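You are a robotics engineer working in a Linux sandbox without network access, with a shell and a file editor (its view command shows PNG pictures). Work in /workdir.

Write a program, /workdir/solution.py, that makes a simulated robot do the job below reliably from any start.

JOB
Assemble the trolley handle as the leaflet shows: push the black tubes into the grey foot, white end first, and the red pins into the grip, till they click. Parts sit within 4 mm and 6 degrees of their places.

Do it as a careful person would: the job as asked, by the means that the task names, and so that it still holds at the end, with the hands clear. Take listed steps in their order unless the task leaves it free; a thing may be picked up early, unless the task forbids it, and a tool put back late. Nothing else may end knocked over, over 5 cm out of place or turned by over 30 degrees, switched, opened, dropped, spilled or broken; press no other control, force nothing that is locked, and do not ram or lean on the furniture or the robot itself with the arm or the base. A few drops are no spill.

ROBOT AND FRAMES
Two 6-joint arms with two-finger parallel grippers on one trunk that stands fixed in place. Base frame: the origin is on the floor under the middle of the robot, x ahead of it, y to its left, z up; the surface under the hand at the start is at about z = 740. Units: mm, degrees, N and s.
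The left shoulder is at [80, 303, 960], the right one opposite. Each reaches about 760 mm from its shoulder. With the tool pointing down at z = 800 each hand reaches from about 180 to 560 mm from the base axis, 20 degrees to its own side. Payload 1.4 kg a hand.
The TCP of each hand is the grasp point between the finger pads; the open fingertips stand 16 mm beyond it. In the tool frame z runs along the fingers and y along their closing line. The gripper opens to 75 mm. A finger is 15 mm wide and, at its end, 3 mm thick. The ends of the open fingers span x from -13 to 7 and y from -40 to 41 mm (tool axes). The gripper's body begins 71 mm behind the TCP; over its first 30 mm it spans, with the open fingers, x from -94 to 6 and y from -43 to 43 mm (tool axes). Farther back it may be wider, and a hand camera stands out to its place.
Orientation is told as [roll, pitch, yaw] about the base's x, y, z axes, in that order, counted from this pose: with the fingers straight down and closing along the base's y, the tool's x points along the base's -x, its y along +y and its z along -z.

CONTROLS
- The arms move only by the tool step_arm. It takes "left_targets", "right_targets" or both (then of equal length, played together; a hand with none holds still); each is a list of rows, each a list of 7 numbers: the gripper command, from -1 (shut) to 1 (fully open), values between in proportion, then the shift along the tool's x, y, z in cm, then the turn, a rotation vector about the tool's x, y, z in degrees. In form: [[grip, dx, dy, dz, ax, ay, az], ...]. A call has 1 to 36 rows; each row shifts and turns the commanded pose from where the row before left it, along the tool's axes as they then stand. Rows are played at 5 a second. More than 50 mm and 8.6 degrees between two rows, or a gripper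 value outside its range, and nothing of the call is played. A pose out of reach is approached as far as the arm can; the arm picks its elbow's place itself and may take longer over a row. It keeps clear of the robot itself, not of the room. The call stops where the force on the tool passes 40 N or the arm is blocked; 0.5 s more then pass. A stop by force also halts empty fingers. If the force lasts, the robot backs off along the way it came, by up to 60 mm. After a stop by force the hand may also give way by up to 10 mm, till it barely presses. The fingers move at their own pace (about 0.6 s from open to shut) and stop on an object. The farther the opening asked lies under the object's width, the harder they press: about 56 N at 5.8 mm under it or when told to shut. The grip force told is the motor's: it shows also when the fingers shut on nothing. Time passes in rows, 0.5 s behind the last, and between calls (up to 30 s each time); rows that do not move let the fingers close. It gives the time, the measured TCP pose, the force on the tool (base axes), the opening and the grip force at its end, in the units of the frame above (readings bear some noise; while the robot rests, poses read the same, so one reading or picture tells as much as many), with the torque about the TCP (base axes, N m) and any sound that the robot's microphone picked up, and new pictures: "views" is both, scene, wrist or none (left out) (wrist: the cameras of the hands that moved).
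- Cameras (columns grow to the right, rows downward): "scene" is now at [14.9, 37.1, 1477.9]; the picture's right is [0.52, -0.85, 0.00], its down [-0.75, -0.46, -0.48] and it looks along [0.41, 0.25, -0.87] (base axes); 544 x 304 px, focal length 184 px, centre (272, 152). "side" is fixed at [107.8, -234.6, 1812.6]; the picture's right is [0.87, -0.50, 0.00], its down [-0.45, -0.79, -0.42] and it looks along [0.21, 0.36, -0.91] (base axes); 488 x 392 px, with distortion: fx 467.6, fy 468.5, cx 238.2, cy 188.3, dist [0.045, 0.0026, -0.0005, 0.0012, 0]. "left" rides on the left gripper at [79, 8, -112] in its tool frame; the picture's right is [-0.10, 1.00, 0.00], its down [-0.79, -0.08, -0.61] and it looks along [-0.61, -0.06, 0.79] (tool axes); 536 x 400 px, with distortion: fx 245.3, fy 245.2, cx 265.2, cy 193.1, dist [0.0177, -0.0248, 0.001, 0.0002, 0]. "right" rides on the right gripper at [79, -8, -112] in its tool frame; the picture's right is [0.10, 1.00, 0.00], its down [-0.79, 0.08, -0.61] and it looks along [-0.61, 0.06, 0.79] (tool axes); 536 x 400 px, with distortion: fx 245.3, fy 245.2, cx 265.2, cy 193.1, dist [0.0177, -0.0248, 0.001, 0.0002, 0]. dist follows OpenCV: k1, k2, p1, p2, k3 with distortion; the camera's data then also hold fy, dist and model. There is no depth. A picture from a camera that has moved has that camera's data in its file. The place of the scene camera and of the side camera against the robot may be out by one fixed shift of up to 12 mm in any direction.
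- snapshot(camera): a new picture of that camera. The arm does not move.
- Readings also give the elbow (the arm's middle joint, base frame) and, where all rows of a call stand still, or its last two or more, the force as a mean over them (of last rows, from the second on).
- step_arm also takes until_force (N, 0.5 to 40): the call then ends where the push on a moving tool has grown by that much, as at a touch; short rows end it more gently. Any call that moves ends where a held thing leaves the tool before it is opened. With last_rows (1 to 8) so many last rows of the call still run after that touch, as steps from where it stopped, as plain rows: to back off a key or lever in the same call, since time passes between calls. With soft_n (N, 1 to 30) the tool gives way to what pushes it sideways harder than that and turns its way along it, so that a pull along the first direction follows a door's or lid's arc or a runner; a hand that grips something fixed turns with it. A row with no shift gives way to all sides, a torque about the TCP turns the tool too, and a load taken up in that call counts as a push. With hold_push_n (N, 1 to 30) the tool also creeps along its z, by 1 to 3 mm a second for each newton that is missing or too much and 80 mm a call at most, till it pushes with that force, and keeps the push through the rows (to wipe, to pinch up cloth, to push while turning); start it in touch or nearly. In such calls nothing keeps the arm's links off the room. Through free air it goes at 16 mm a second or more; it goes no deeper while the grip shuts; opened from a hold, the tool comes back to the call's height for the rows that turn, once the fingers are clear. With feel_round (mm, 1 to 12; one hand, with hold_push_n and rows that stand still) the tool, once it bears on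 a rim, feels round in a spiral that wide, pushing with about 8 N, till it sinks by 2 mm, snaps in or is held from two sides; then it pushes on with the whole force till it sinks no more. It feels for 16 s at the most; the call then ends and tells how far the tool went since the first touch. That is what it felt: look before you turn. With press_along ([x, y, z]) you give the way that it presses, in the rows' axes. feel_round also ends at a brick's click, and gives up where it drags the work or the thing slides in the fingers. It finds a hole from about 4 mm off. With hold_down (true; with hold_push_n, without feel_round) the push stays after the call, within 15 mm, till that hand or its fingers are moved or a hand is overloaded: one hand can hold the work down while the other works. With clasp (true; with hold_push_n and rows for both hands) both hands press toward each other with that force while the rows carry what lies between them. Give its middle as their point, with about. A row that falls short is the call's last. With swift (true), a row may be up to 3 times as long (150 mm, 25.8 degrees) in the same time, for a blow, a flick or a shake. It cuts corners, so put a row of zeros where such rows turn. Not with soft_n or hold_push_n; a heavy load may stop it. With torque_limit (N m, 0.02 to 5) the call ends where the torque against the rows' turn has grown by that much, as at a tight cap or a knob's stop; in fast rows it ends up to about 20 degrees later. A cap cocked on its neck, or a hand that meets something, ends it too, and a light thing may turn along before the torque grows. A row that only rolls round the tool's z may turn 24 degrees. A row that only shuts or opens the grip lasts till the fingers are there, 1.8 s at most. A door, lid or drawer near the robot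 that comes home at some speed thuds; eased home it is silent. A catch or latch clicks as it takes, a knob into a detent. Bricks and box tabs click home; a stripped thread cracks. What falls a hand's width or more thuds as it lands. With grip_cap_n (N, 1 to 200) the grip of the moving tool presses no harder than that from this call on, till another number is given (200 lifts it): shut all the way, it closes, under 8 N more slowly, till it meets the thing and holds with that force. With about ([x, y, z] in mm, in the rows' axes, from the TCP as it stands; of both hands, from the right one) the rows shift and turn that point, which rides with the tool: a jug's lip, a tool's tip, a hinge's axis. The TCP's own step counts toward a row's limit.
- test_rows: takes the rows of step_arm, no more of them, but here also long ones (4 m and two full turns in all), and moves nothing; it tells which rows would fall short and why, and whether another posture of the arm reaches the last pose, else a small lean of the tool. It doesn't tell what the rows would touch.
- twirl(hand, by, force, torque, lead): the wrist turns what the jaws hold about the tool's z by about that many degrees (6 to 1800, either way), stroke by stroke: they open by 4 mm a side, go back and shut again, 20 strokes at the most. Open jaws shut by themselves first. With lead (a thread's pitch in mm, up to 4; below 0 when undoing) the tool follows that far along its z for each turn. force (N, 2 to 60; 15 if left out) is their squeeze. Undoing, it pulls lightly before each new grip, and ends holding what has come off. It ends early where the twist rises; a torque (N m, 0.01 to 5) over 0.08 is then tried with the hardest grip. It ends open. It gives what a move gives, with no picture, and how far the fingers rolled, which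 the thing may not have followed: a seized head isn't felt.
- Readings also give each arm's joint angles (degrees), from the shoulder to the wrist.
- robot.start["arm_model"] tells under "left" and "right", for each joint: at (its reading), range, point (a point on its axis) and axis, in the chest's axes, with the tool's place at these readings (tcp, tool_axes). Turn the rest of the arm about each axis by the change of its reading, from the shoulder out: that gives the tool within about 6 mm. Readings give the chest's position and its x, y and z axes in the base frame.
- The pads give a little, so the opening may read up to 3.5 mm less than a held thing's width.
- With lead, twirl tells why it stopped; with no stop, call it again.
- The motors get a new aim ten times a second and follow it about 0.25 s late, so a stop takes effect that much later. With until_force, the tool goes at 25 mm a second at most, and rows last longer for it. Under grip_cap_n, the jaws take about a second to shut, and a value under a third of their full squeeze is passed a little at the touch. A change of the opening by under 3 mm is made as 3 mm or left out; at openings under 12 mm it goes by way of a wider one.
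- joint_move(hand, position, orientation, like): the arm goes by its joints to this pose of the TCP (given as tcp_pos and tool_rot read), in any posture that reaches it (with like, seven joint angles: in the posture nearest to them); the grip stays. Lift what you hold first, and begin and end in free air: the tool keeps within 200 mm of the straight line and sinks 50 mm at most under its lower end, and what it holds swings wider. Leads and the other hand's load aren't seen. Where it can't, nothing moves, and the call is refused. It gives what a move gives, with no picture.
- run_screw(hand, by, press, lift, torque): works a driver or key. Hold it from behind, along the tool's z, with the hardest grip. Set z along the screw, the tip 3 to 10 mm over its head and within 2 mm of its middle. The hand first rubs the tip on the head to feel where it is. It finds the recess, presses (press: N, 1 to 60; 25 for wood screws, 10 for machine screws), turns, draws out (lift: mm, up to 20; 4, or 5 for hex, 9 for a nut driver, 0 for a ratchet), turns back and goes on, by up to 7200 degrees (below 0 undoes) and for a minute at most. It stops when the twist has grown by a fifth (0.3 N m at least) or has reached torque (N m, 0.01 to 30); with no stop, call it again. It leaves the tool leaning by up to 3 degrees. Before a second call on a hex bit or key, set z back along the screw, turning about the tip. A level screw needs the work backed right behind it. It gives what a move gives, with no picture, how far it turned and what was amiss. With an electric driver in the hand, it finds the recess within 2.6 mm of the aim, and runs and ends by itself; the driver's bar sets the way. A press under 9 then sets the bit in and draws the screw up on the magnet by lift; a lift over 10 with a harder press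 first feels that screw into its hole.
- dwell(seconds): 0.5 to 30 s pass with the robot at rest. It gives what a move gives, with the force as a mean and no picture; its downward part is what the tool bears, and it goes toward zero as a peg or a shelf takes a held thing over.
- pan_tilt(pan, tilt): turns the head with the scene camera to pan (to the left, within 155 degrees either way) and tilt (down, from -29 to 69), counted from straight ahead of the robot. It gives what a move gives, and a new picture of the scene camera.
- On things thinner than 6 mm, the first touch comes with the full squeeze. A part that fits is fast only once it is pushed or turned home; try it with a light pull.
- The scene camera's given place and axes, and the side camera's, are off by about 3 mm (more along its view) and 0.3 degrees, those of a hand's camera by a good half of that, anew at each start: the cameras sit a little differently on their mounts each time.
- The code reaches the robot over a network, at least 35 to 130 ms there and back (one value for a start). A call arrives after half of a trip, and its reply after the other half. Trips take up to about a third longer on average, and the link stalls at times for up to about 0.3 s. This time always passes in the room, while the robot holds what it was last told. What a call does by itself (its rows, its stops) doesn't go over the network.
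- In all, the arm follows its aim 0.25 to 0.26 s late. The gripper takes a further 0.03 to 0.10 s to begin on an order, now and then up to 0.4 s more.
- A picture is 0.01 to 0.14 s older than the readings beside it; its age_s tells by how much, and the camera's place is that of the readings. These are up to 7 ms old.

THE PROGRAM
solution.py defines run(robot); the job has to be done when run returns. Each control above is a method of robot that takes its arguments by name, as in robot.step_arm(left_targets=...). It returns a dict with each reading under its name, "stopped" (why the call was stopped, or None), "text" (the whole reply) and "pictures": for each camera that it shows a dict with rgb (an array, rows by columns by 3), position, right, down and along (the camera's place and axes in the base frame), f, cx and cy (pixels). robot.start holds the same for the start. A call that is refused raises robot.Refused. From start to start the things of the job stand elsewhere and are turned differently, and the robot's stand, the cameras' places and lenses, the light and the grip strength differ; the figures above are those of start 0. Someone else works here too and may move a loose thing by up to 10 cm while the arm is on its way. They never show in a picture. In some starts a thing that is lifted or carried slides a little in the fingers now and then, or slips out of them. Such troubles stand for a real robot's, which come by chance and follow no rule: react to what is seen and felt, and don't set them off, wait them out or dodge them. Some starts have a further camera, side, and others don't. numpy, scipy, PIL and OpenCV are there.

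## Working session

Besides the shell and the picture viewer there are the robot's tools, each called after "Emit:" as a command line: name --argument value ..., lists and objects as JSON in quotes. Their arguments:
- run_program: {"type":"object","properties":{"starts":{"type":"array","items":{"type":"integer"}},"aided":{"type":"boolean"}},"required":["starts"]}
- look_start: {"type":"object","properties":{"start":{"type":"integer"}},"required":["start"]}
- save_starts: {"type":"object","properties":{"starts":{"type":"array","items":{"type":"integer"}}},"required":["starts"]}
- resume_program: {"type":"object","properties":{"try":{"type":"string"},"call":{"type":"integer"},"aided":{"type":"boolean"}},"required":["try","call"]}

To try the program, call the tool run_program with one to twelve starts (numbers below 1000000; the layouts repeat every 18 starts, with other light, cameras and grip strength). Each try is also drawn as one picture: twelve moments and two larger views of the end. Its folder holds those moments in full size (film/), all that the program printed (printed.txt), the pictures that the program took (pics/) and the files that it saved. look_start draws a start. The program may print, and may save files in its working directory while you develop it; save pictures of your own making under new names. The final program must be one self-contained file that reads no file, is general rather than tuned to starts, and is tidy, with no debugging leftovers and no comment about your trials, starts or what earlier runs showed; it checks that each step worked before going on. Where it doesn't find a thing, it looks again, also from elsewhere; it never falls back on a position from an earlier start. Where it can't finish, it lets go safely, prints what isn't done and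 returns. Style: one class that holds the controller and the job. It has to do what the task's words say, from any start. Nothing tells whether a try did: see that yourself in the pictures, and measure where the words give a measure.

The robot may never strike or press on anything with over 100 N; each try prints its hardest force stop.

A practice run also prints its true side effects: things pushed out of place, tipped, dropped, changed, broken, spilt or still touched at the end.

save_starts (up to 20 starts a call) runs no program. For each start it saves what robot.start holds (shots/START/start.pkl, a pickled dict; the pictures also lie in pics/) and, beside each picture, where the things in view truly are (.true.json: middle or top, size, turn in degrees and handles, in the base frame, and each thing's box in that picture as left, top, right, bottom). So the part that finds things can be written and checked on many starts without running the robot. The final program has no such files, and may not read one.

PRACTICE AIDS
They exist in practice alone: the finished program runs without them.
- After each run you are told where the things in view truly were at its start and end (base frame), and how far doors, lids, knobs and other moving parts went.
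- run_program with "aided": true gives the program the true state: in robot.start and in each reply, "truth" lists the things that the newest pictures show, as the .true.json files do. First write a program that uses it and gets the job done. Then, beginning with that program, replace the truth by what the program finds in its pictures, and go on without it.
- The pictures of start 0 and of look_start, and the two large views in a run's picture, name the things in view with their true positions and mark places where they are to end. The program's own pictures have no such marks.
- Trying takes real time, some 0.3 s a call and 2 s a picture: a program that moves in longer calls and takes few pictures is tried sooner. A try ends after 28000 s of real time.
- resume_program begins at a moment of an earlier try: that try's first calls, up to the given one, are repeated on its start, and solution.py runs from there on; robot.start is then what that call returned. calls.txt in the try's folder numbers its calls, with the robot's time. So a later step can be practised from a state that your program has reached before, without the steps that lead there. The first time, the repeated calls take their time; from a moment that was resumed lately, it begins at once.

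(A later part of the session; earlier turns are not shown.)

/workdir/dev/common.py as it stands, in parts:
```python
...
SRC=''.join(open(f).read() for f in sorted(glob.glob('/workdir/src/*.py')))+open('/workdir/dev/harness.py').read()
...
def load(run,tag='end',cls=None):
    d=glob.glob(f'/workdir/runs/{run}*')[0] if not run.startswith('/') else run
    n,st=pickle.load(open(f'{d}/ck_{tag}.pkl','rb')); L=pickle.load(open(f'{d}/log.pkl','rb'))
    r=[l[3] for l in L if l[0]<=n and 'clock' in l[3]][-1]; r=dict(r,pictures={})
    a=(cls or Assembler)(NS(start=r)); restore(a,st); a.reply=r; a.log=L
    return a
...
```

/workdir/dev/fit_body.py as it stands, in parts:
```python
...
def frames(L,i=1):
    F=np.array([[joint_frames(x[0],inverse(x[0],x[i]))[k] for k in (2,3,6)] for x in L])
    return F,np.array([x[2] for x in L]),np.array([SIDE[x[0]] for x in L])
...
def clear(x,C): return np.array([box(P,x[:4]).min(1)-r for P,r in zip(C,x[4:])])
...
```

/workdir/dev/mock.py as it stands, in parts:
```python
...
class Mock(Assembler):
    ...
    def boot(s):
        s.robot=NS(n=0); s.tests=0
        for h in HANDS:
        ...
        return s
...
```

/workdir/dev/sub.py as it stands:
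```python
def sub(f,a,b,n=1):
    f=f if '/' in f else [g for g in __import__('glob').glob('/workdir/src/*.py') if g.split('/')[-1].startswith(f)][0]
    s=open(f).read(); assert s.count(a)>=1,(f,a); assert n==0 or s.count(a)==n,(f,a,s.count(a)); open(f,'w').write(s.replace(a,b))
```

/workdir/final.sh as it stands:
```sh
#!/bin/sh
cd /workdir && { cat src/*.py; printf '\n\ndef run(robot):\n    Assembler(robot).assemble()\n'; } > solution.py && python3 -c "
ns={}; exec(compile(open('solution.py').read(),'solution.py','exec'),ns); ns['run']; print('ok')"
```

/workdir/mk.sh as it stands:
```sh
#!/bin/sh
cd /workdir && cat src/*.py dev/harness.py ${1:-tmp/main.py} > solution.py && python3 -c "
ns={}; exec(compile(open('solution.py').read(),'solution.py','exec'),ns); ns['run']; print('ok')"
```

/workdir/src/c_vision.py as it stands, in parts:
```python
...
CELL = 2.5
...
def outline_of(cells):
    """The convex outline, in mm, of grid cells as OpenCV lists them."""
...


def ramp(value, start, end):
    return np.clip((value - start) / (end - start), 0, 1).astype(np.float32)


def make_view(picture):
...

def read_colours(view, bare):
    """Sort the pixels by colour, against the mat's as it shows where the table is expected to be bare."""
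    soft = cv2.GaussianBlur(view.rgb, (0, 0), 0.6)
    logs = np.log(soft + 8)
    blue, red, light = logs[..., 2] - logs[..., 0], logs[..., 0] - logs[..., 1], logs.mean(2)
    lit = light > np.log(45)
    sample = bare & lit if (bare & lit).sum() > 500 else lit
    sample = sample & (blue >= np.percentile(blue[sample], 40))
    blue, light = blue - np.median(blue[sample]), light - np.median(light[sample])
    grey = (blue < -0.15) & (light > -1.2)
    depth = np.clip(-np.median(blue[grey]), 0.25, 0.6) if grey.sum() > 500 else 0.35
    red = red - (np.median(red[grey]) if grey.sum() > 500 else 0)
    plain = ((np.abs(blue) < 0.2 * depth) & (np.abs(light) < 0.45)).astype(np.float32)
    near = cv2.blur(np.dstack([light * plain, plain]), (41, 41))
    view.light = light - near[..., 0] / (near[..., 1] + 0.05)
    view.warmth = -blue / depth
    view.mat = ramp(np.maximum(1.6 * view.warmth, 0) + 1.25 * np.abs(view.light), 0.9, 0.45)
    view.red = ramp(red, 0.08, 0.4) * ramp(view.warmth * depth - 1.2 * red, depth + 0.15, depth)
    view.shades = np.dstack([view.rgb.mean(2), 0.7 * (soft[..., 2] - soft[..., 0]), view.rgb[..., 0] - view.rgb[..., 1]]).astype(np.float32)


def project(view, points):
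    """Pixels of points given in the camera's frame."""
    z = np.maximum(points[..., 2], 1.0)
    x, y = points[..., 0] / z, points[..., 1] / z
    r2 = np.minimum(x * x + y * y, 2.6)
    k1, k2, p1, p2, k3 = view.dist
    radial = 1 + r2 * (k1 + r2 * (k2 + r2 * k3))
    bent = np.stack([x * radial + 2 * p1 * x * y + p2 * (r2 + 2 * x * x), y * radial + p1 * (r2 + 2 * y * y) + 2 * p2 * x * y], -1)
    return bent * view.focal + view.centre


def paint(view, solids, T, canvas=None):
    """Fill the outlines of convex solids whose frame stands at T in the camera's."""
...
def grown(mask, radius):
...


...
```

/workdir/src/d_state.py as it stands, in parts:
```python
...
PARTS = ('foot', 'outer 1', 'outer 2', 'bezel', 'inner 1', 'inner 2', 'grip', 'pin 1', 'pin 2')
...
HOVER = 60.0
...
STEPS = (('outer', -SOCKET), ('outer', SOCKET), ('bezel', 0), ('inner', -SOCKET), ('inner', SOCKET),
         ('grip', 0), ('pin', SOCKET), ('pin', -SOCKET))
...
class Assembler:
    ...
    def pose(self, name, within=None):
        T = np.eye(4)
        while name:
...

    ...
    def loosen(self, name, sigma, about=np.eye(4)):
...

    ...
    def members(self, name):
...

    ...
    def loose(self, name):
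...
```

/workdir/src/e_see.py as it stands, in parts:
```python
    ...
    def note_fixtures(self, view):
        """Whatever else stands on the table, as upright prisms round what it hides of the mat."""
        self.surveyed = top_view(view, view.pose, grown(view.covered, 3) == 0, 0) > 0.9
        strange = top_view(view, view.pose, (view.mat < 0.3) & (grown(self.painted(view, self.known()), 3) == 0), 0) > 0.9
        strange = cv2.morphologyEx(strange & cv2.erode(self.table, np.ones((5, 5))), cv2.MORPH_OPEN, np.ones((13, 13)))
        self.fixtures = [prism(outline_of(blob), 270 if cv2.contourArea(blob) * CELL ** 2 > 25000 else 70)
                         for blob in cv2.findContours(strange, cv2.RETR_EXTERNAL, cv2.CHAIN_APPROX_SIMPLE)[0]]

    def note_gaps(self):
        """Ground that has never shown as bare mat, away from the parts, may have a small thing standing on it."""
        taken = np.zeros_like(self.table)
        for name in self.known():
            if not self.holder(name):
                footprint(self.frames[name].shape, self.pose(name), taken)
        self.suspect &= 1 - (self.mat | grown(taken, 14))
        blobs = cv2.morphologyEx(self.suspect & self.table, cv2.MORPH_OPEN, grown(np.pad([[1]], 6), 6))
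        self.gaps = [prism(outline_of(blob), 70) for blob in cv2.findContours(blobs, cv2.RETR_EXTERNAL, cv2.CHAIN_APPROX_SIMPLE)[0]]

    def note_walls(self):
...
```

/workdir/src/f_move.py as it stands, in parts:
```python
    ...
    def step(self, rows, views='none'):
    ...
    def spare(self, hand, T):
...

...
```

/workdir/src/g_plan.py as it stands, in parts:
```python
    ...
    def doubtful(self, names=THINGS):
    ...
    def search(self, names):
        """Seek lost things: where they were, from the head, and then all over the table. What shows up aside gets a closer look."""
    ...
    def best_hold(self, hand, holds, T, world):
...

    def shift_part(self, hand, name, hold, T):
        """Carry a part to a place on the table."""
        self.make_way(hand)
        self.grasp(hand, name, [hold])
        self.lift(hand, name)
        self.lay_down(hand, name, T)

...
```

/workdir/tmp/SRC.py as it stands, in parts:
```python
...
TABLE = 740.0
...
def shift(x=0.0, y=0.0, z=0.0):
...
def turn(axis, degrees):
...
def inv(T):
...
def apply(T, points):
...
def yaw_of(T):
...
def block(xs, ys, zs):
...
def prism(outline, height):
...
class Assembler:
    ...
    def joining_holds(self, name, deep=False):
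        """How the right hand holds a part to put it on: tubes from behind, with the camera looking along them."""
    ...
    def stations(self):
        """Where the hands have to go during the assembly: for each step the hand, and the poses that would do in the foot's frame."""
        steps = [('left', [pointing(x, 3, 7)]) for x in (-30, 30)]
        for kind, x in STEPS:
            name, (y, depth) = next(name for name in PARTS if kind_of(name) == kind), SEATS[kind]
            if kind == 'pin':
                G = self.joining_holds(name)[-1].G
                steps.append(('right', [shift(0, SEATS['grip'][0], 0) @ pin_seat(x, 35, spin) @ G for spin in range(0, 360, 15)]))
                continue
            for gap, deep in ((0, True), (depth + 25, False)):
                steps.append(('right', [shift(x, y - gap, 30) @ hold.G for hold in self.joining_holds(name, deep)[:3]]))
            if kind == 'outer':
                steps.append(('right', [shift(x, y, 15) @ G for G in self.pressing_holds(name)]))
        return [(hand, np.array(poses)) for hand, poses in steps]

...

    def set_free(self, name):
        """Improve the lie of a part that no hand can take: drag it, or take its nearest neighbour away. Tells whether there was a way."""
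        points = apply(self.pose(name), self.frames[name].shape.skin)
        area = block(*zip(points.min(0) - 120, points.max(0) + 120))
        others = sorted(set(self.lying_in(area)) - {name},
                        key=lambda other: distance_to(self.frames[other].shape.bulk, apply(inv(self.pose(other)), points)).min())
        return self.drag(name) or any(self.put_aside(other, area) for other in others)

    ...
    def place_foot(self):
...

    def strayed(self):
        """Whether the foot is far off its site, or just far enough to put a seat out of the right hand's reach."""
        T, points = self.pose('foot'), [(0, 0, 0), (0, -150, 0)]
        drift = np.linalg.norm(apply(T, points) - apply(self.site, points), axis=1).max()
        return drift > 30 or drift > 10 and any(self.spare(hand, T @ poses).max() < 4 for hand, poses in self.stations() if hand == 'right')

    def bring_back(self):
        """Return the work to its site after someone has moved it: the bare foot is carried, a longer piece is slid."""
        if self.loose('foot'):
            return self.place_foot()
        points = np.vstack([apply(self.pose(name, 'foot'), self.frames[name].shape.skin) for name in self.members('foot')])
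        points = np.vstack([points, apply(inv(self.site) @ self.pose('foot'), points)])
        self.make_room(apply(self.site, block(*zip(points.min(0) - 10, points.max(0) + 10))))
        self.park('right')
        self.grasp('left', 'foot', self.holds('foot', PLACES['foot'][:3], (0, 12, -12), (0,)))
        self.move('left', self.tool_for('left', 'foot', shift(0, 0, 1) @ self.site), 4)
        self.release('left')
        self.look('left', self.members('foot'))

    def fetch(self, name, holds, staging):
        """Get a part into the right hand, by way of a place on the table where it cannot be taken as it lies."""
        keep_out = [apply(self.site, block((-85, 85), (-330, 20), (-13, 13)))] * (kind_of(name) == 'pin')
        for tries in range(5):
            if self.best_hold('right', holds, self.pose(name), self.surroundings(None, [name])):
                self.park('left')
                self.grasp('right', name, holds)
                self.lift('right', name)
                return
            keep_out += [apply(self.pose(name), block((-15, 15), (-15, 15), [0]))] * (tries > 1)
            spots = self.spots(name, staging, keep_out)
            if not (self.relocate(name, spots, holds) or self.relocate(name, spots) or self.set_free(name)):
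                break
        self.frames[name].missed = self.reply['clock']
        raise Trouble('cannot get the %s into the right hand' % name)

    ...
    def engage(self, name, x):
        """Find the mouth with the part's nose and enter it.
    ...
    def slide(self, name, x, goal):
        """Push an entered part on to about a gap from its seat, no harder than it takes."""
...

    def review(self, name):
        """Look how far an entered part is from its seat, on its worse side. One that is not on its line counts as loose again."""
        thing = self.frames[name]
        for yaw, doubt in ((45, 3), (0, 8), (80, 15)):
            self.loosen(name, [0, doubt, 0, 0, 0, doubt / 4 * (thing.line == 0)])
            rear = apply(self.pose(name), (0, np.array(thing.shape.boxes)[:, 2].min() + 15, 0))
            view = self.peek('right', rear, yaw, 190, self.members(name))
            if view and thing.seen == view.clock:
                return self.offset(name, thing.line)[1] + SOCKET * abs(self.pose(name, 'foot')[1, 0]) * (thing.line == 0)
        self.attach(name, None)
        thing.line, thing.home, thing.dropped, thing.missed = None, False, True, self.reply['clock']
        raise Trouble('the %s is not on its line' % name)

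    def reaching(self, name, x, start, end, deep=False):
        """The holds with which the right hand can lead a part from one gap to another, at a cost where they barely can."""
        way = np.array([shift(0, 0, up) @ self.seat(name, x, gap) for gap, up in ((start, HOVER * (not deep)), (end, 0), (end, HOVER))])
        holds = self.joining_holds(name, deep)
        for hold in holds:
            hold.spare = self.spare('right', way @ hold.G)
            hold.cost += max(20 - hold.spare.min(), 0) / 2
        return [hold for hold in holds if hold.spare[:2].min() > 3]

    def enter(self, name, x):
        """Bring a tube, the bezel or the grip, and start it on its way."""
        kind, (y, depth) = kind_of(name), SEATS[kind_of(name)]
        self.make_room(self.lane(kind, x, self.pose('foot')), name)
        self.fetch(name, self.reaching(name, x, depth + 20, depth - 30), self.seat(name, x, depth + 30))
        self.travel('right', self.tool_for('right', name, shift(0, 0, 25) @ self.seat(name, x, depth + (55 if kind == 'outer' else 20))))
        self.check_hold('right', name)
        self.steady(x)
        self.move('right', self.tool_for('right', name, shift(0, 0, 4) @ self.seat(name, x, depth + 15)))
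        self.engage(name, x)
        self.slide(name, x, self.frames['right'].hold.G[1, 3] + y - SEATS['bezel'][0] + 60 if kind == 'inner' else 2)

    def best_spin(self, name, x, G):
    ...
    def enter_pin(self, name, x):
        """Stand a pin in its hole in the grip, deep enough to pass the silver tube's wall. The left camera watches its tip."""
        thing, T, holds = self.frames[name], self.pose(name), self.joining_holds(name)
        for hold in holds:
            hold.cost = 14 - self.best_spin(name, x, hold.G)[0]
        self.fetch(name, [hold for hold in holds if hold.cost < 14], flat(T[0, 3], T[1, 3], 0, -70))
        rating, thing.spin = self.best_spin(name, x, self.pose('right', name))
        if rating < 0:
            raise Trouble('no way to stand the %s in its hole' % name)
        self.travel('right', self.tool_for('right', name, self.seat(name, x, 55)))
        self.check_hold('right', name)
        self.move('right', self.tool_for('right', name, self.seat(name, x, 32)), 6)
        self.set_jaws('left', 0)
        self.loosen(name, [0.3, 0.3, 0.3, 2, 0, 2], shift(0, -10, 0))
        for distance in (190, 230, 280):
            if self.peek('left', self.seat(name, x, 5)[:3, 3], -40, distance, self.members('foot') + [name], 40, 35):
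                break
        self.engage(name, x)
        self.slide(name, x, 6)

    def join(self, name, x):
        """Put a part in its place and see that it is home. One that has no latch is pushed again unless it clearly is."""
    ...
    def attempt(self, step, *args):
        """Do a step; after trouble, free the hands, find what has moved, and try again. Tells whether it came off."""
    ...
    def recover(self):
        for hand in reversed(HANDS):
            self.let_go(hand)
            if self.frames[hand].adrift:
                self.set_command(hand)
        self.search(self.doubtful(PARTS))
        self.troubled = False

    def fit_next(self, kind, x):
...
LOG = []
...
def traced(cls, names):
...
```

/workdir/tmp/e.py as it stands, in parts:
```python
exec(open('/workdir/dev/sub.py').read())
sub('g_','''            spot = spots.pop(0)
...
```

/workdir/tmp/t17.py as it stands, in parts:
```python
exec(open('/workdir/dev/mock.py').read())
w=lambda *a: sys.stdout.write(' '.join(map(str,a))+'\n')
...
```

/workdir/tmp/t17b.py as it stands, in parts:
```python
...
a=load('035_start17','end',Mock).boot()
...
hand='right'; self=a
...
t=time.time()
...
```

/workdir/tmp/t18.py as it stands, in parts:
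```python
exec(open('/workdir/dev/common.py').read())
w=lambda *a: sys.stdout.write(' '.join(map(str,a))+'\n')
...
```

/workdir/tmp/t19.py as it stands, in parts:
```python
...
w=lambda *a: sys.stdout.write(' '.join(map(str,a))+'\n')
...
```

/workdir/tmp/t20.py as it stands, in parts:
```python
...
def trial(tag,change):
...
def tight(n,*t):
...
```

View /workdir/tmp/maps.png

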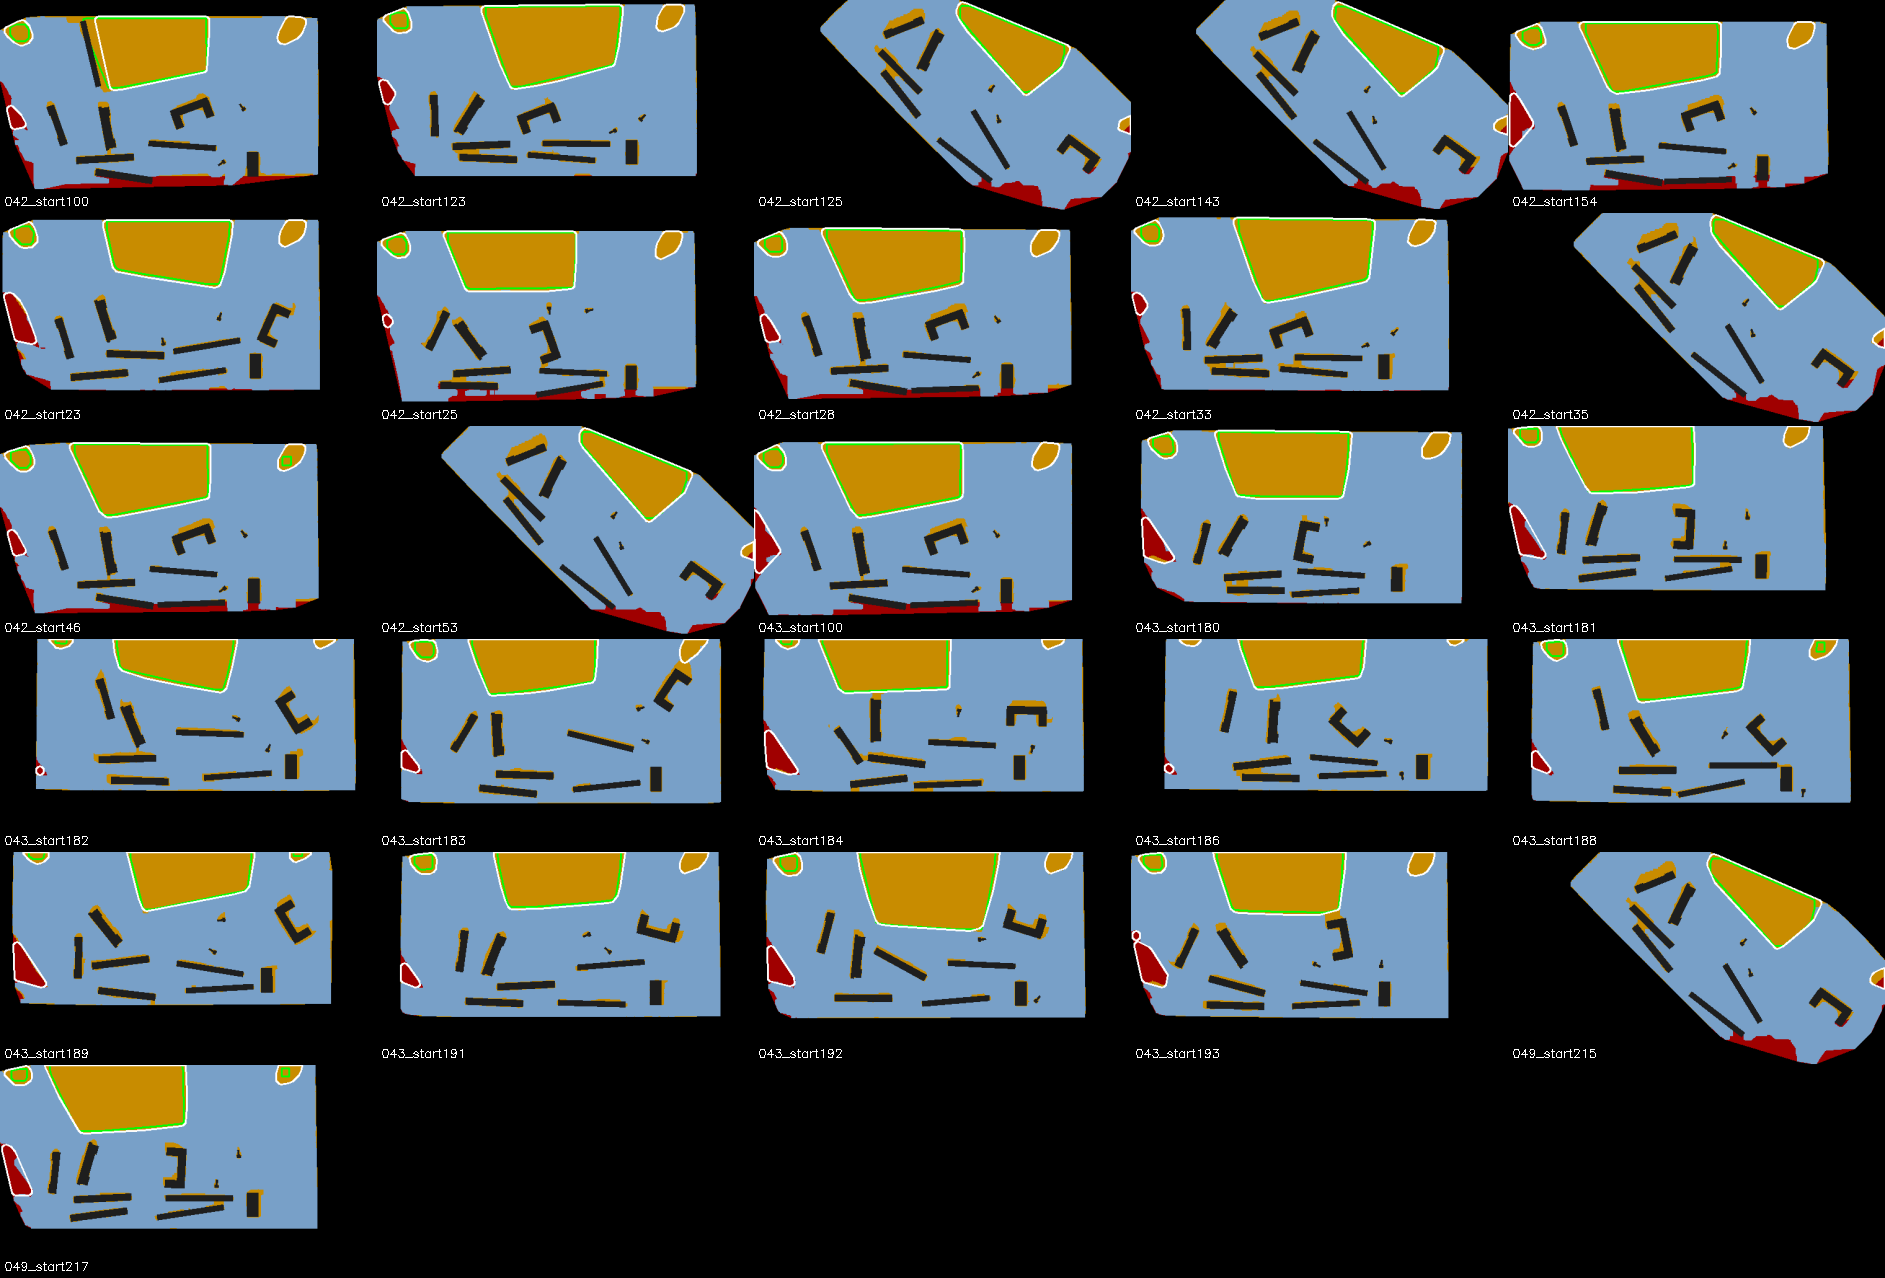

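```bash
cd /workdir && python3 - <<'E'
exec(open('dev/sub.py').read())
sub('e_',"""        blobs = cv2.morphologyEx(self.suspect & self.table, cv2.MORPH_OPEN, grown(np.pad([[1]], 6), 6))
        self.gaps = [prism(outline_of(blob), 70) for blob in cv2.findContours(blobs, cv2.RETR_EXTERNAL, cv2.CHAIN_APPROX_SIMPLE)[0]]
""","""        self.gaps = [prism(outline, 70) for outline, large in patches(self.suspect & self.table) if not large]
""")
sub('e_',"""        strange = cv2.morphologyEx(strange & cv2.erode(self.table, np.ones((5, 5))), cv2.MORPH_OPEN, np.ones((13, 13)))
        self.fixtures = [prism(outline_of(blob), 270 if cv2.contourArea(blob) * CELL ** 2 > 25000 else 70)
                         for blob in cv2.findContours(strange, cv2.RETR_EXTERNAL, cv2.CHAIN_APPROX_SIMPLE)[0]]
""","""        strange = strange & cv2.erode(self.table, np.ones((5, 5)))
        self.fixtures = [prism(outline, 270 if large else 70) for outline, large in patches(strange)]
""")
sub('c_',"""def ramp(value, start, end):
""","""def patches(cells):
    \"\"\"The outlines of a map's patches that are over 30 mm wide, and whether each is larger than a hand.\"\"\"
    blobs = cv2.findContours(cv2.morphologyEx(cells, cv2.MORPH_OPEN, np.ones((13, 13))), cv2.RETR_EXTERNAL, cv2.CHAIN_APPROX_SIMPLE)[0]
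    return [(outline_of(blob), cv2.contourArea(blob) * CELL ** 2 > 25000) for blob in blobs]


def ramp(value, start, end):
""")
# reach
sub('h_',"""    def strayed(self):
        \"\"\"Whether the foot is far off its site, or just far enough to put a seat out of the right hand's reach.\"\"\"
        T, points = self.pose('foot'), [(0, 0, 0), (0, -150, 0)]
        drift = np.linalg.norm(apply(T, points) - apply(self.site, points), axis=1).max()
        return drift > 30 or drift > 10 and any(self.spare(hand, T @ poses).max() < 4 for hand, poses in self.stations() if hand == 'right')
""","""    def least_spare(self, sites):
        \"\"\"For each of some poses of the foot, what the hands' joints have to spare at the worst step.\"\"\"
        return np.min([self.spare(hand, sites[:, None] @ poses).max(1) for hand, poses in self.stations()], 0)

    def strayed(self):
        \"\"\"Whether the foot is far off its site, or just far enough to put a step out of reach.\"\"\"
        T, points = self.pose('foot'), [(0, 0, 0), (0, -150, 0)]
        return np.linalg.norm(apply(T, points) - apply(self.site, points), axis=1).max() > 30 or self.least_spare(T[None])[0] < 3.5
""")
sub('h_',"""        \"\"\"Return the work to its site after someone has moved it: the bare foot is carried, a longer piece is slid.\"\"\"
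        if self.loose('foot'):
            return self.place_foot()
""","""        \"\"\"Return the work to its site, or to a handier one close by: the bare foot is carried, a longer piece is slid.\"\"\"
        if self.loose('foot'):
            return self.place_foot()
        sites = np.array([shift(x, y) @ self.site @ turn('z', yaw) for x, y, yaw in product((0, -6, 6), (0, -6, 6), (0, -1.5, 1.5))])
        self.site = sites[np.minimum(self.least_spare(sites), 20).argmax()]
""")
sub('h_',"((start, HOVER * (not deep)), (end, 0), (end, HOVER))","((start, 25 * (not deep)), (end, 0), (end, HOVER))")
sub('h_',"for tries in range(5):\n            if self.best_hold('right'","for tries in range(5 if holds else 0):\n            if self.best_hold('right'")
# estimate
sub('h_',"""    def review(self, name):
""","""    def doubt_work(self):
        \"\"\"Allow for the joined parts having given a little, so that the next pictures can set them right.\"\"\"
        for name in self.members('foot'):
            if self.frames[name].line is not None:
                self.loosen(name, [0.4, 1.2, 0.2, 0.1, 0.1, 0.6 if self.frames[name].line == 0 else 0.1])

    def review(self, name):
""")
sub('h_',"""SOCKET * abs(self.pose(name, 'foot')[1, 0]) * (thing.line == 0)
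""","""SOCKET * abs(self.pose(name, 'foot')[1, 0]) * (thing.line == 0)
            self.doubt_work()
""")
sub('h_',"""        self.engage(name, x)
        self.slide(name, x, 6)
""","""        self.doubt_work()
        self.engage(name, x)
        self.slide(name, x, 6)
        self.doubt_work()
""")
sub('h_',"""        self.search(self.doubtful(PARTS))
        self.troubled = False
""","""        self.doubt_work()
        self.search(self.doubtful(PARTS))
        self.troubled = False
""")
E
cat >> tmp/t20.py <<'E'
w('--- with doubt_work before the first picture')
for d in (-3,-1.5,3): trial(f'grip y {d}',lambda a:(tight('grip',0,d,0,0,0,0)(a),a.doubt_work()))
trial('grip yaw -2',lambda a:(tight('grip',0,0,0,0,0,-2)(a),a.doubt_work()))
E
sed -i '/^for d in (-6,6,10)/d; /grip x/d' tmp/t20.py; timeout 550 python3 tmp/t20.py
```

```text
plain g1.00/p1.00 g1.00/p0.99 g0.94/p1.00 g1.00/p1.00 g1.00/p1.00 g0.97/p1.00 g1.00/p1.00 g1.00/p1.00 off [0.  6.5 0.3]
grip y -3 tight g0.70/p0.15 g0.59/p0.11 g0.62/p0.25 g0.62/p0.19 g0.55/p0.16 g0.67/p0.30 g0.66/p0.23 g0.59/p0.29 off [ 0.   7.5 -0. ]
grip y -1.5 tight g0.73/p0.30 g0.71/p0.27 g0.92/p0.97 g0.84/p0.67 g1.00/p0.97 g0.96/p0.99 g0.68/p0.98 g0.68/p0.88 off [-0.   7.4  0.4]
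grip y 1.5 tight g1.00/p1.00 g1.00/p0.99 g0.93/p1.00 g1.00/p1.00 g1.00/p1.00 g0.96/p1.00 g1.00/p1.00 g1.00/p1.00 off [0.  6.5 0.5]
grip y 3 tight g1.00/p1.00 g1.00/p0.99 g0.93/p1.00 g1.00/p1.00 g1.00/p1.00 g0.96/p1.00 g1.00/p1.00 g1.00/p1.00 off [0.  6.5 0.5]
grip yaw -2 tight g0.66/p0.19 g0.59/p0.11 g0.84/p0.24 g0.73/p0.18 g0.57/p0.18 g0.85/p0.28 g0.66/p0.25 g0.69/p0.17 off [-0.   7.5 -0. ]
grip yaw 2 tight g0.96/p1.00 g0.99/p1.00 g0.92/p1.00 g0.96/p1.00 g0.99/p1.00 g0.95/p1.00 g0.99/p1.00 g0.99/p1.00 off [ 0.   6.5 -0.2]
--- with doubt_work before the first picture
grip y -3 g0.98/p1.00 g1.00/p1.00 g0.94/p1.00 g1.00/p1.00 g1.00/p1.00 g0.97/p1.00 g1.00/p1.00 g1.00/p1.00 off [0.  6.5 0.3]
grip y -1.5 g0.98/p1.00 g1.00/p1.00 g0.94/p1.00 g1.00/p1.00 g1.00/p1.00 g0.97/p1.00 g1.00/p1.00 g1.00/p1.00 off [0.  6.5 0.3]
grip y 3 g1.00/p1.00 g1.00/p0.99 g0.93/p1.00 g1.00/p1.00 g1.00/p1.00 g0.98/p1.00 g1.00/p1.00 g1.00/p1.00 off [0.  6.4 0.3]
grip yaw -2 g0.98/p1.00 g1.00/p0.99 g0.93/p1.00 g1.00/p1.00 g1.00/p1.00 g0.97/p1.00 g1.00/p1.00 g1.00/p1.00 off [0.  6.5 0.4]Traceback (most recent call last):
  File "<stdin>", line 68, in <module>
  File "<string>", line 3, in sub
AssertionError: ('/workdir/src/h_job.py', '        self.search(self.doubtful(PARTS))\n        self.troubled = False\n')
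```

```bash
cd /workdir && python3 - <<'E'
exec(open('dev/sub.py').read())
sub('i_',"""        self.search(self.doubtful(PARTS))
        self.troubled = False
""","""        self.doubt_work()
        self.search(self.doubtful(PARTS))
        self.troubled = False
""")
sub('h_',"""        self.doubt_work()
        self.engage(name, x)
""","""        self.engage(name, x)
""")
sub('h_',"""        self.loosen(name, [0.3, 0.3, 0.3, 2, 0, 2], shift(0, -10, 0))
""","""        self.loosen(name, [0.3, 0.3, 0.3, 2, 0, 2], shift(0, -10, 0))
        self.doubt_work()
""")
E
diff -r tmp/src_048 src | grep -c '^[<>]'; cat > dev/whole.py <<'E'
exec(open('/workdir/dev/mock.py').read())
traced(Assembler,['shift_part','set_free','join','recover','bring_back'])
_print=lambda *a:None
TRIES=4
twist=float(sys.argv[1])
for run in sys.argv[2:]:
    a=load(run,'survey',Mock).boot(); a.note_gaps(); LOG.clear(); t=time.time()
    ok=a.attempt(a.place_foot); sp=a.least_spare(a.site[None])[0] if ok else -1; site=a.site.copy()
    for k,st in enumerate(STEPS):
        if k==2 and twist: a.frames['foot'].T=a.frames['foot'].T@turn('z',twist)
        ok=ok and a.attempt(a.fit_next,*st)
    sys.stdout.write(f"{run} site {site[:2,3]} {yaw_of(site):.0f} spare {sp:.0f} {'ok' if ok else 'FAIL'} moves {sum('shift_part' in l for l in LOG)} back {sum('bring_back' in l for l in LOG)} {time.time()-t:.0f}s "+' | '.join(l.replace('PRINT ','') for l in LOG if l.startswith(('PRINT','!!','dragged')))[:200]+'\n'); sys.stdout.flush()
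E
A="049_start217 049_start215 042_start123 042_start125 042_start154 042_start23 042_start25 042_start28 042_start33 042_start35 042_start46 043_start100"; B="043_start180 043_start181 043_start182 043_start183 043_start184 043_start186 043_start188 043_start189 043_start191 043_start192 043_start193 042_start53"
(timeout 560 python3 dev/whole.py 0 $A > tmp/wa.txt 2>&1 &); sleep 3; timeout 550 python3 dev/whole.py 0 $B > tmp/wb.txt 2>&1; while pgrep -f whole.py >/dev/null; do sleep 2; done; cat tmp/wa.txt tmp/wb.txt
```

```text
59
049_start217 site [480. 165.] 5 spare 14 ok moves 5 back 0 11s 
049_start215 site [420.  15.] -10 spare 10 ok moves 7 back 0 16s dragged bezel [777.4 165.6 753. ] [658.5 182.  753. ]
042_start123 site [420. 315.] -5 spare 32 ok moves 7 back 0 16s 
042_start125 site [435.  15.] -10 spare 10 ok moves 7 back 0 17s dragged bezel [787.9 154.4 753. ] [669.4 173.6 753. ]
042_start154 site [375. 315.] 5 spare 31 ok moves 8 back 0 55s dragged outer 2 [180.7 251.4 749. ] [220.2 257.7 749. ] | dragged inner 2 [170.7  -6.8 746.5] [236.8  93.3 746.5]
042_start23 site [390. 300.] -0 spare 28 ok moves 9 back 0 17s 
042_start25 site [420. 315.] -5 spare 25 ok moves 7 back 0 26s 
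042_start28 site [390. 315.] 5 spare 33 ok moves 9 back 0 54s dragged outer 2 [195.4 256.5 749. ] [235.  262.1 749. ] | dragged inner 2 [187.6 -11.6 746.5] [248.7  91.7 746.5]
042_start33 site [405. 315.] -0 spare 34 ok moves 7 back 0 15s 
042_start35 site [420.   0.] -10 spare 9 ok moves 9 back 0 19s dragged bezel [783.1 156.8 753. ] [664.5 175.5 753. ]
042_start46 site [390. 315.] 5 spare 31 ok moves 5 back 0 40s dragged outer 2 [190.5 255.  749. ] [253.4 357.2 749. ] | dragged inner 2 [182.  -13.4 746.5] [244.3  89.2 746.5]
043_start100 site [390. 330.] 5 spare 27 ok moves 6 back 0 36s dragged outer 2 [188.5 260.9 749. ] [255.  360.8 749. ] | dragged inner 2 [180.8  -7.6 746.5] [244.3  94.2 746.5]
043_start180 site [435. 225.] 5 spare 26 ok moves 5 back 0 12s 
043_start181 site [450. 300.] -10 spare 26 ok moves 9 back 0 16s 
043_start182 site [465. 255.] -5 spare 23 ok moves 8 back 0 14s 
043_start183 site [495. 240.] -5 spare 26 ok moves 6 back 0 14s 
043_start184 site [480. 270.] -5 spare 21 ok moves 9 back 0 16s 
043_start186 site [480. 210.] -0 spare 26 ok moves 8 back 0 15s 
043_start188 site [420. 285.] -5 spare 35 ok moves 7 back 0 16s 
043_start189 site [465. 255.] -5 spare 24 ok moves 9 back 0 15s 
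043_start191 site [435. 240.] -0 spare 35 ok moves 7 back 0 14s 
043_start192 site [450. 270.] -5 spare 28 ok moves 7 back 0 15s 
043_start193 site [420. 315.] -0 spare 21 ok moves 8 back 0 15s 
042_start53 site [420.   0.] -10 spare 9 ok moves 7 back 0 19s dragged bezel [783.4 157.6 753. ] [664.8 176.  753. ]
```

```bash
cd /workdir
(for t in 1.8 4; do timeout 250 python3 dev/whole.py $t 049_start217 049_start215 042_start35 043_start184 043_start182 043_start193 | sed "s/^/twist $t: /" | cut -c1-210; done > tmp/wa.txt 2>&1 &) ; sleep 3; for t in -1.8 -4; do timeout 250 python3 dev/whole.py $t 049_start217 049_start215 042_start35 043_start184 043_start182 043_start193 | sed "s/^/twist $t: /" | cut -c1-210; done > tmp/wb.txt 2>&1; sleep 5; while pgrep -f 'dev/whole' >/dev/null; do sleep 2; done; cat tmp/wa.txt tmp/wb.txt
```

```text
twist 1.8: 049_start217 site [480. 165.] 5 spare 14 FAIL moves 5 back 0 8s Trouble: no way to take the inner 2 | Trouble: no way to take the inner 2 | Trouble: no way to take the inner 2 | Trouble: no way to ta
twist 1.8: 049_start215 site [420.  15.] -10 spare 10 ok moves 7 back 0 14s dragged bezel [777.4 165.6 753. ] [658.5 182.  753. ]
twist 1.8: 042_start35 site [420.   0.] -10 spare 9 ok moves 9 back 0 15s dragged bezel [783.1 156.8 753. ] [664.5 175.5 753. ]
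twist 1.8: 043_start184 site [480. 270.] -5 spare 21 ok moves 9 back 0 12s 
twist 1.8: 043_start182 site [465. 255.] -5 spare 23 ok moves 8 back 0 11s 
twist 1.8: 043_start193 site [420. 315.] -0 spare 21 ok moves 8 back 0 11s 
twist 4: 049_start217 site [480. 165.] 5 spare 14 ok moves 5 back 1 11s 
twist 4: 049_start215 site [420.  15.] -10 spare 10 ok moves 7 back 0 15s dragged bezel [777.4 165.6 753. ] [658.5 182.  753. ]
twist 4: 042_start35 site [420.   0.] -10 spare 9 ok moves 9 back 0 16s dragged bezel [783.1 156.8 753. ] [664.5 175.5 753. ]
twist 4: 043_start184 site [480. 270.] -5 spare 21 ok moves 10 back 0 12s !! spare right -9.2
twist 4: 043_start182 site [465. 255.] -5 spare 23 ok moves 8 back 0 11s 
twist 4: 043_start193 site [420. 315.] -0 spare 21 ok moves 8 back 1 12s 
twist -1.8: 049_start217 site [480. 165.] 5 spare 14 ok moves 5 back 0 10s 
twist -1.8: 049_start215 site [420.  15.] -10 spare 10 ok moves 7 back 0 13s dragged bezel [777.4 165.6 753. ] [658.5 182.  753. ]
twist -1.8: 042_start35 site [420.   0.] -10 spare 9 ok moves 8 back 0 15s dragged bezel [783.1 156.8 753. ] [664.5 175.5 753. ]
twist -1.8: 043_start184 site [480. 270.] -5 spare 21 ok moves 9 back 0 12s 
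twist -1.8: 043_start182 site [465. 255.] -5 spare 23 ok moves 8 back 0 11s 
twist -1.8: 043_start193 site [420. 315.] -0 spare 21 ok moves 8 back 0 12s 
twist -4: 049_start217 site [480. 165.] 5 spare 14 ok moves 5 back 0 10s 
twist -4: 049_start215 site [420.  15.] -10 spare 10 ok moves 7 back 0 14s dragged bezel [777.4 165.6 753. ] [658.5 182.  753. ]
twist -4: 042_start35 site [420.   0.] -10 spare 9 ok moves 8 back 1 15s dragged bezel [783.1 156.8 753. ] [664.5 175.5 753. ]
twist -4: 043_start184 site [480. 270.] -5 spare 21 ok moves 9 back 0 12s 
twist -4: 043_start182 site [465. 255.] -5 spare 23 ok moves 8 back 0 11s 
twist -4: 043_start193 site [420. 315.] -0 spare 21 ok moves 8 back 0 12s 
```

```bash
cd /workdir && cat > tmp/t21.py <<'E'
exec(open('/workdir/dev/common.py').read())
import json,inspect
w=lambda *a: sys.stdout.write(' '.join(map(str,a))+'\n')
old={**globals()}; s=SRC[SRC.index('def read_colours'):SRC.index('def project')].replace('1.2 * red','red'); exec(s,old)
rng=np.random.default_rng(0); tiles=[]
for d in sorted(glob.glob('/workdir/runs/04[78]_*')):
    fs=sorted(glob.glob(d+'/pics/*.png'),key=lambda f:int(f.split('/')[-1].split('_')[0]))
    fs=[f for f in fs if 'side' not in f]; fs=fs[3:22]+list(rng.choice(fs[22:],14))
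    for f in fs:
        p=json.load(open(f[:-3]+'json')); p['rgb']=cv2.imread(f)[...,::-1].copy(); r=[]
        for fn in (old['read_colours'],read_colours):
            v=make_view(p); fn(v,paint(v,[block((250,650),(-350,450),[TABLE])],inv(v.pose))>0); r.append(v.red)
        gain=cv2.blur(r[1]-r[0],(9,9)); c=np.unravel_index(gain.argmax(),gain.shape)
        im=np.pad(p['rgb'][...,::-1],((30,30),(30,30),(0,0)))[c[0]:c[0]+60,c[1]:c[1]+60]
        maps=[np.dstack([np.pad((x*255).astype(np.uint8),30)[c[0]:c[0]+60,c[1]:c[1]+60]]*3) for x in r]
        rgb=p['rgb'][c].astype(float); tiles.append((gain.max(),np.log((rgb[1]+8)/(rgb[2]+8)),np.hstack([im]+maps)))
w(len(tiles),'pictures; gain>0.2 in',sum(t[0]>.2 for t in tiles))
big=[t for t in tiles if t[0]>.12]
sel=sorted(big,key=lambda t:-t[0])[:24]+sorted(big,key=lambda t:-t[1])[:24]
cv2.imwrite('/workdir/tmp/red.png',cv2.resize(np.vstack([np.hstack([t[2] for t in sel[i:i+6]]) for i in range(0,len(sel)-5,6)]),None,fx=1.4,fy=1.4))
E
timeout 500 python3 tmp/t21.py
```

```text
792 pictures; gain>0.2 in 233
```

View /workdir/tmp/red.png

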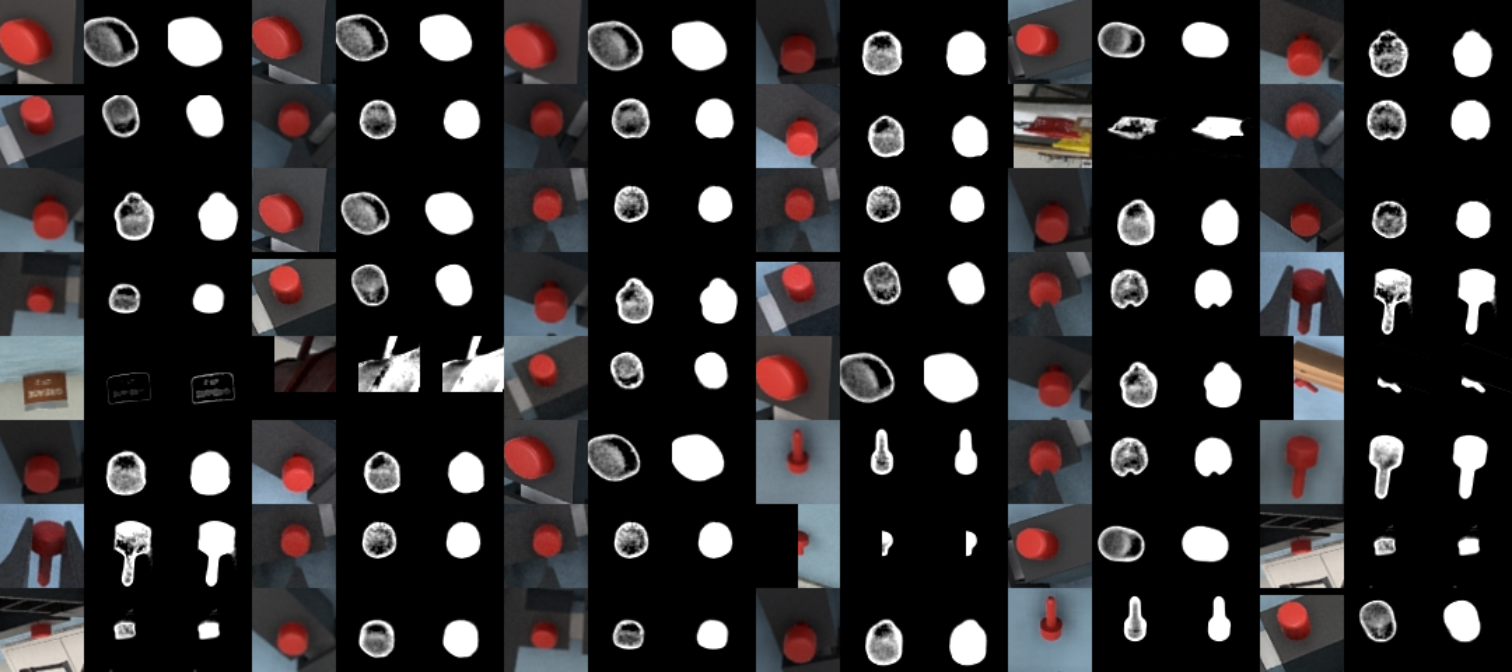

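```bash
cd /workdir && python3 - <<'E'
exec(open('dev/sub.py').read())
sub('h_',"""            for gap, deep in ((0, True), (depth + 25, False)):
                steps.append(('right', [shift(x, y - gap, 30) @ hold.G for hold in self.joining_holds(name, deep)[:3]]))
""","""            for gap, up, deep in [(0, 30, True), (depth + 25, 30, False)] + [(150, HOVER, True)] * (kind == 'inner'):
                steps.append(('right', [shift(x, y - gap, up) @ hold.G for hold in self.joining_holds(name, deep)[:3]]))
""")
E
A="049_start217 049_start215 042_start123 042_start125 042_start154 042_start23 042_start25 042_start28 042_start33 042_start35 042_start46 043_start100"; B="043_start180 043_start181 043_start182 043_start183 043_start184 043_start186 043_start188 043_start189 043_start191 043_start192 043_start193 042_start53"
timeout 560 python3 dev/whole.py 0 $A > tmp/wa.txt 2>&1 &
sleep 3; timeout 550 python3 dev/whole.py 0 $B > tmp/wb.txt 2>&1; wait; cat tmp/wa.txt tmp/wb.txt | cut -c1-150
```

```text
049_start217 site [465. 300.] -10 spare 24 ok moves 8 back 0 12s 
049_start215 site [420.  15.] -10 spare 10 ok moves 7 back 0 13s dragged bezel [777.4 165.6 753. ] [658.5 182.  753. ]
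042_start123 site [390. 330.] 5 spare 26 ok moves 8 back 0 14s !! spare right -9.5
042_start125 site [435.  15.] -10 spare 10 ok moves 7 back 0 14s dragged bezel [787.9 154.4 753. ] [669.4 173.6 753. ]
042_start154 site [375. 315.] 5 spare 31 ok moves 8 back 0 43s dragged outer 2 [180.7 251.4 749. ] [220.2 257.7 749. ] | dragged inner 2 [170.7  -6.8 
042_start23 site [390. 300.] -0 spare 28 ok moves 9 back 0 14s 
042_start25 site [420. 315.] -5 spare 25 ok moves 7 back 0 20s 
042_start28 site [375. 315.] 10 spare 27 ok moves 10 back 0 78s dragged outer 2 [195.4 256.5 749. ] [254.8 265.  749. ] | dragged inner 2 [187.6 -11.6
042_start33 site [405. 315.] -0 spare 34 ok moves 7 back 0 11s 
042_start35 site [420.   0.] -10 spare 9 ok moves 9 back 0 15s dragged bezel [783.1 156.8 753. ] [664.5 175.5 753. ]
042_start46 site [390. 315.] 5 spare 31 ok moves 5 back 0 37s dragged outer 2 [190.5 255.  749. ] [253.4 357.2 749. ] | dragged inner 2 [182.  -13.4 7
043_start100 site [390. 330.] 5 spare 27 ok moves 6 back 0 35s dragged outer 2 [188.5 260.9 749. ] [255.  360.8 749. ] | dragged inner 2 [180.8  -7.6 
043_start180 site [435. 285.] -0 spare 26 ok moves 5 back 0 10s 
043_start181 site [450. 300.] -10 spare 26 ok moves 9 back 0 12s 
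043_start182 site [465. 255.] -5 spare 23 ok moves 8 back 0 10s 
043_start183 site [495. 240.] -5 spare 26 ok moves 6 back 0 11s 
043_start184 site [480. 270.] -5 spare 21 ok moves 9 back 0 13s 
043_start186 site [480. 225.] -0 spare 24 ok moves 8 back 0 12s 
043_start188 site [420. 285.] -5 spare 35 ok moves 7 back 0 12s 
043_start189 site [465. 255.] -5 spare 24 ok moves 9 back 0 12s 
043_start191 site [450. 270.] -10 spare 30 ok moves 7 back 0 11s 
043_start192 site [465. 270.] -10 spare 27 ok moves 7 back 0 12s 
043_start193 site [420. 315.] -0 spare 21 ok moves 8 back 0 12s 
042_start53 site [420.   0.] -10 spare 9 ok moves 7 back 0 15s dragged bezel [783.4 157.6 753. ] [664.8 176.  753. ]
```

```bash
cd /workdir && R="049_start217 049_start215 042_start35 043_start184 043_start182 043_start183"; (for t in 1 1.8 2.6 4 6; do timeout 200 python3 dev/whole.py $t $R | sed "s/^/twist $t: /" | cut -c1-200; done > tmp/wa.txt 2>&1) & sleep 3; cd /workdir; R="049_start217 049_start215 042_start35 043_start184 043_start182 043_start183"; for t in -1 -2 -3 -5 3.3; do timeout 200 python3 dev/whole.py $t $R | sed "s/^/twist $t: /" | cut -c1-200; done > tmp/wb.txt 2>&1; wait; cat tmp/wa.txt tmp/wb.txt | sed 's/dragged.*\]//' | awk '/FAIL|Trouble|!!|back [1-9]/{print; next}{n++} END{print n" plain ok"}'
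```

```text
twist 2.6: 043_start184 site [480. 270.] -5 spare 21 ok moves 10 back 0 12s !! spare right -9.2
twist 4: 043_start184 site [480. 270.] -5 spare 21 ok moves 10 back 0 12s !! spare right -9.2
twist 6: 043_start184 site [480. 270.] -5 spare 21 ok moves 9 back 1 11s 
twist 6: 043_start183 site [495. 240.] -5 spare 26 ok moves 6 back 1 10s 
twist -3: 042_start35 site [420.   0.] -10 spare 9 ok moves 8 back 1 14s 
twist -5: 049_start215 site [420.  15.] -10 spare 10 ok moves 7 back 1 14s 
twist -5: 042_start35 site [420.   0.] -10 spare 9 ok moves 8 back 1 14s 
twist 3.3: 043_start184 site [480. 270.] -5 spare 21 ok moves 10 back 0 12s !! spare right -9.2
52 plain ok
```

```bash
cd /workdir && ./final.sh && python3 dev/lint.py && rm -rf tmp/src_050 && cp -r src tmp/src_050 && cp solution.py tmp/solution_050.py && ./mk.sh
```

```text
ok
attrs never read set()
2117 lines; >140: 0 >150: 0
ok
```

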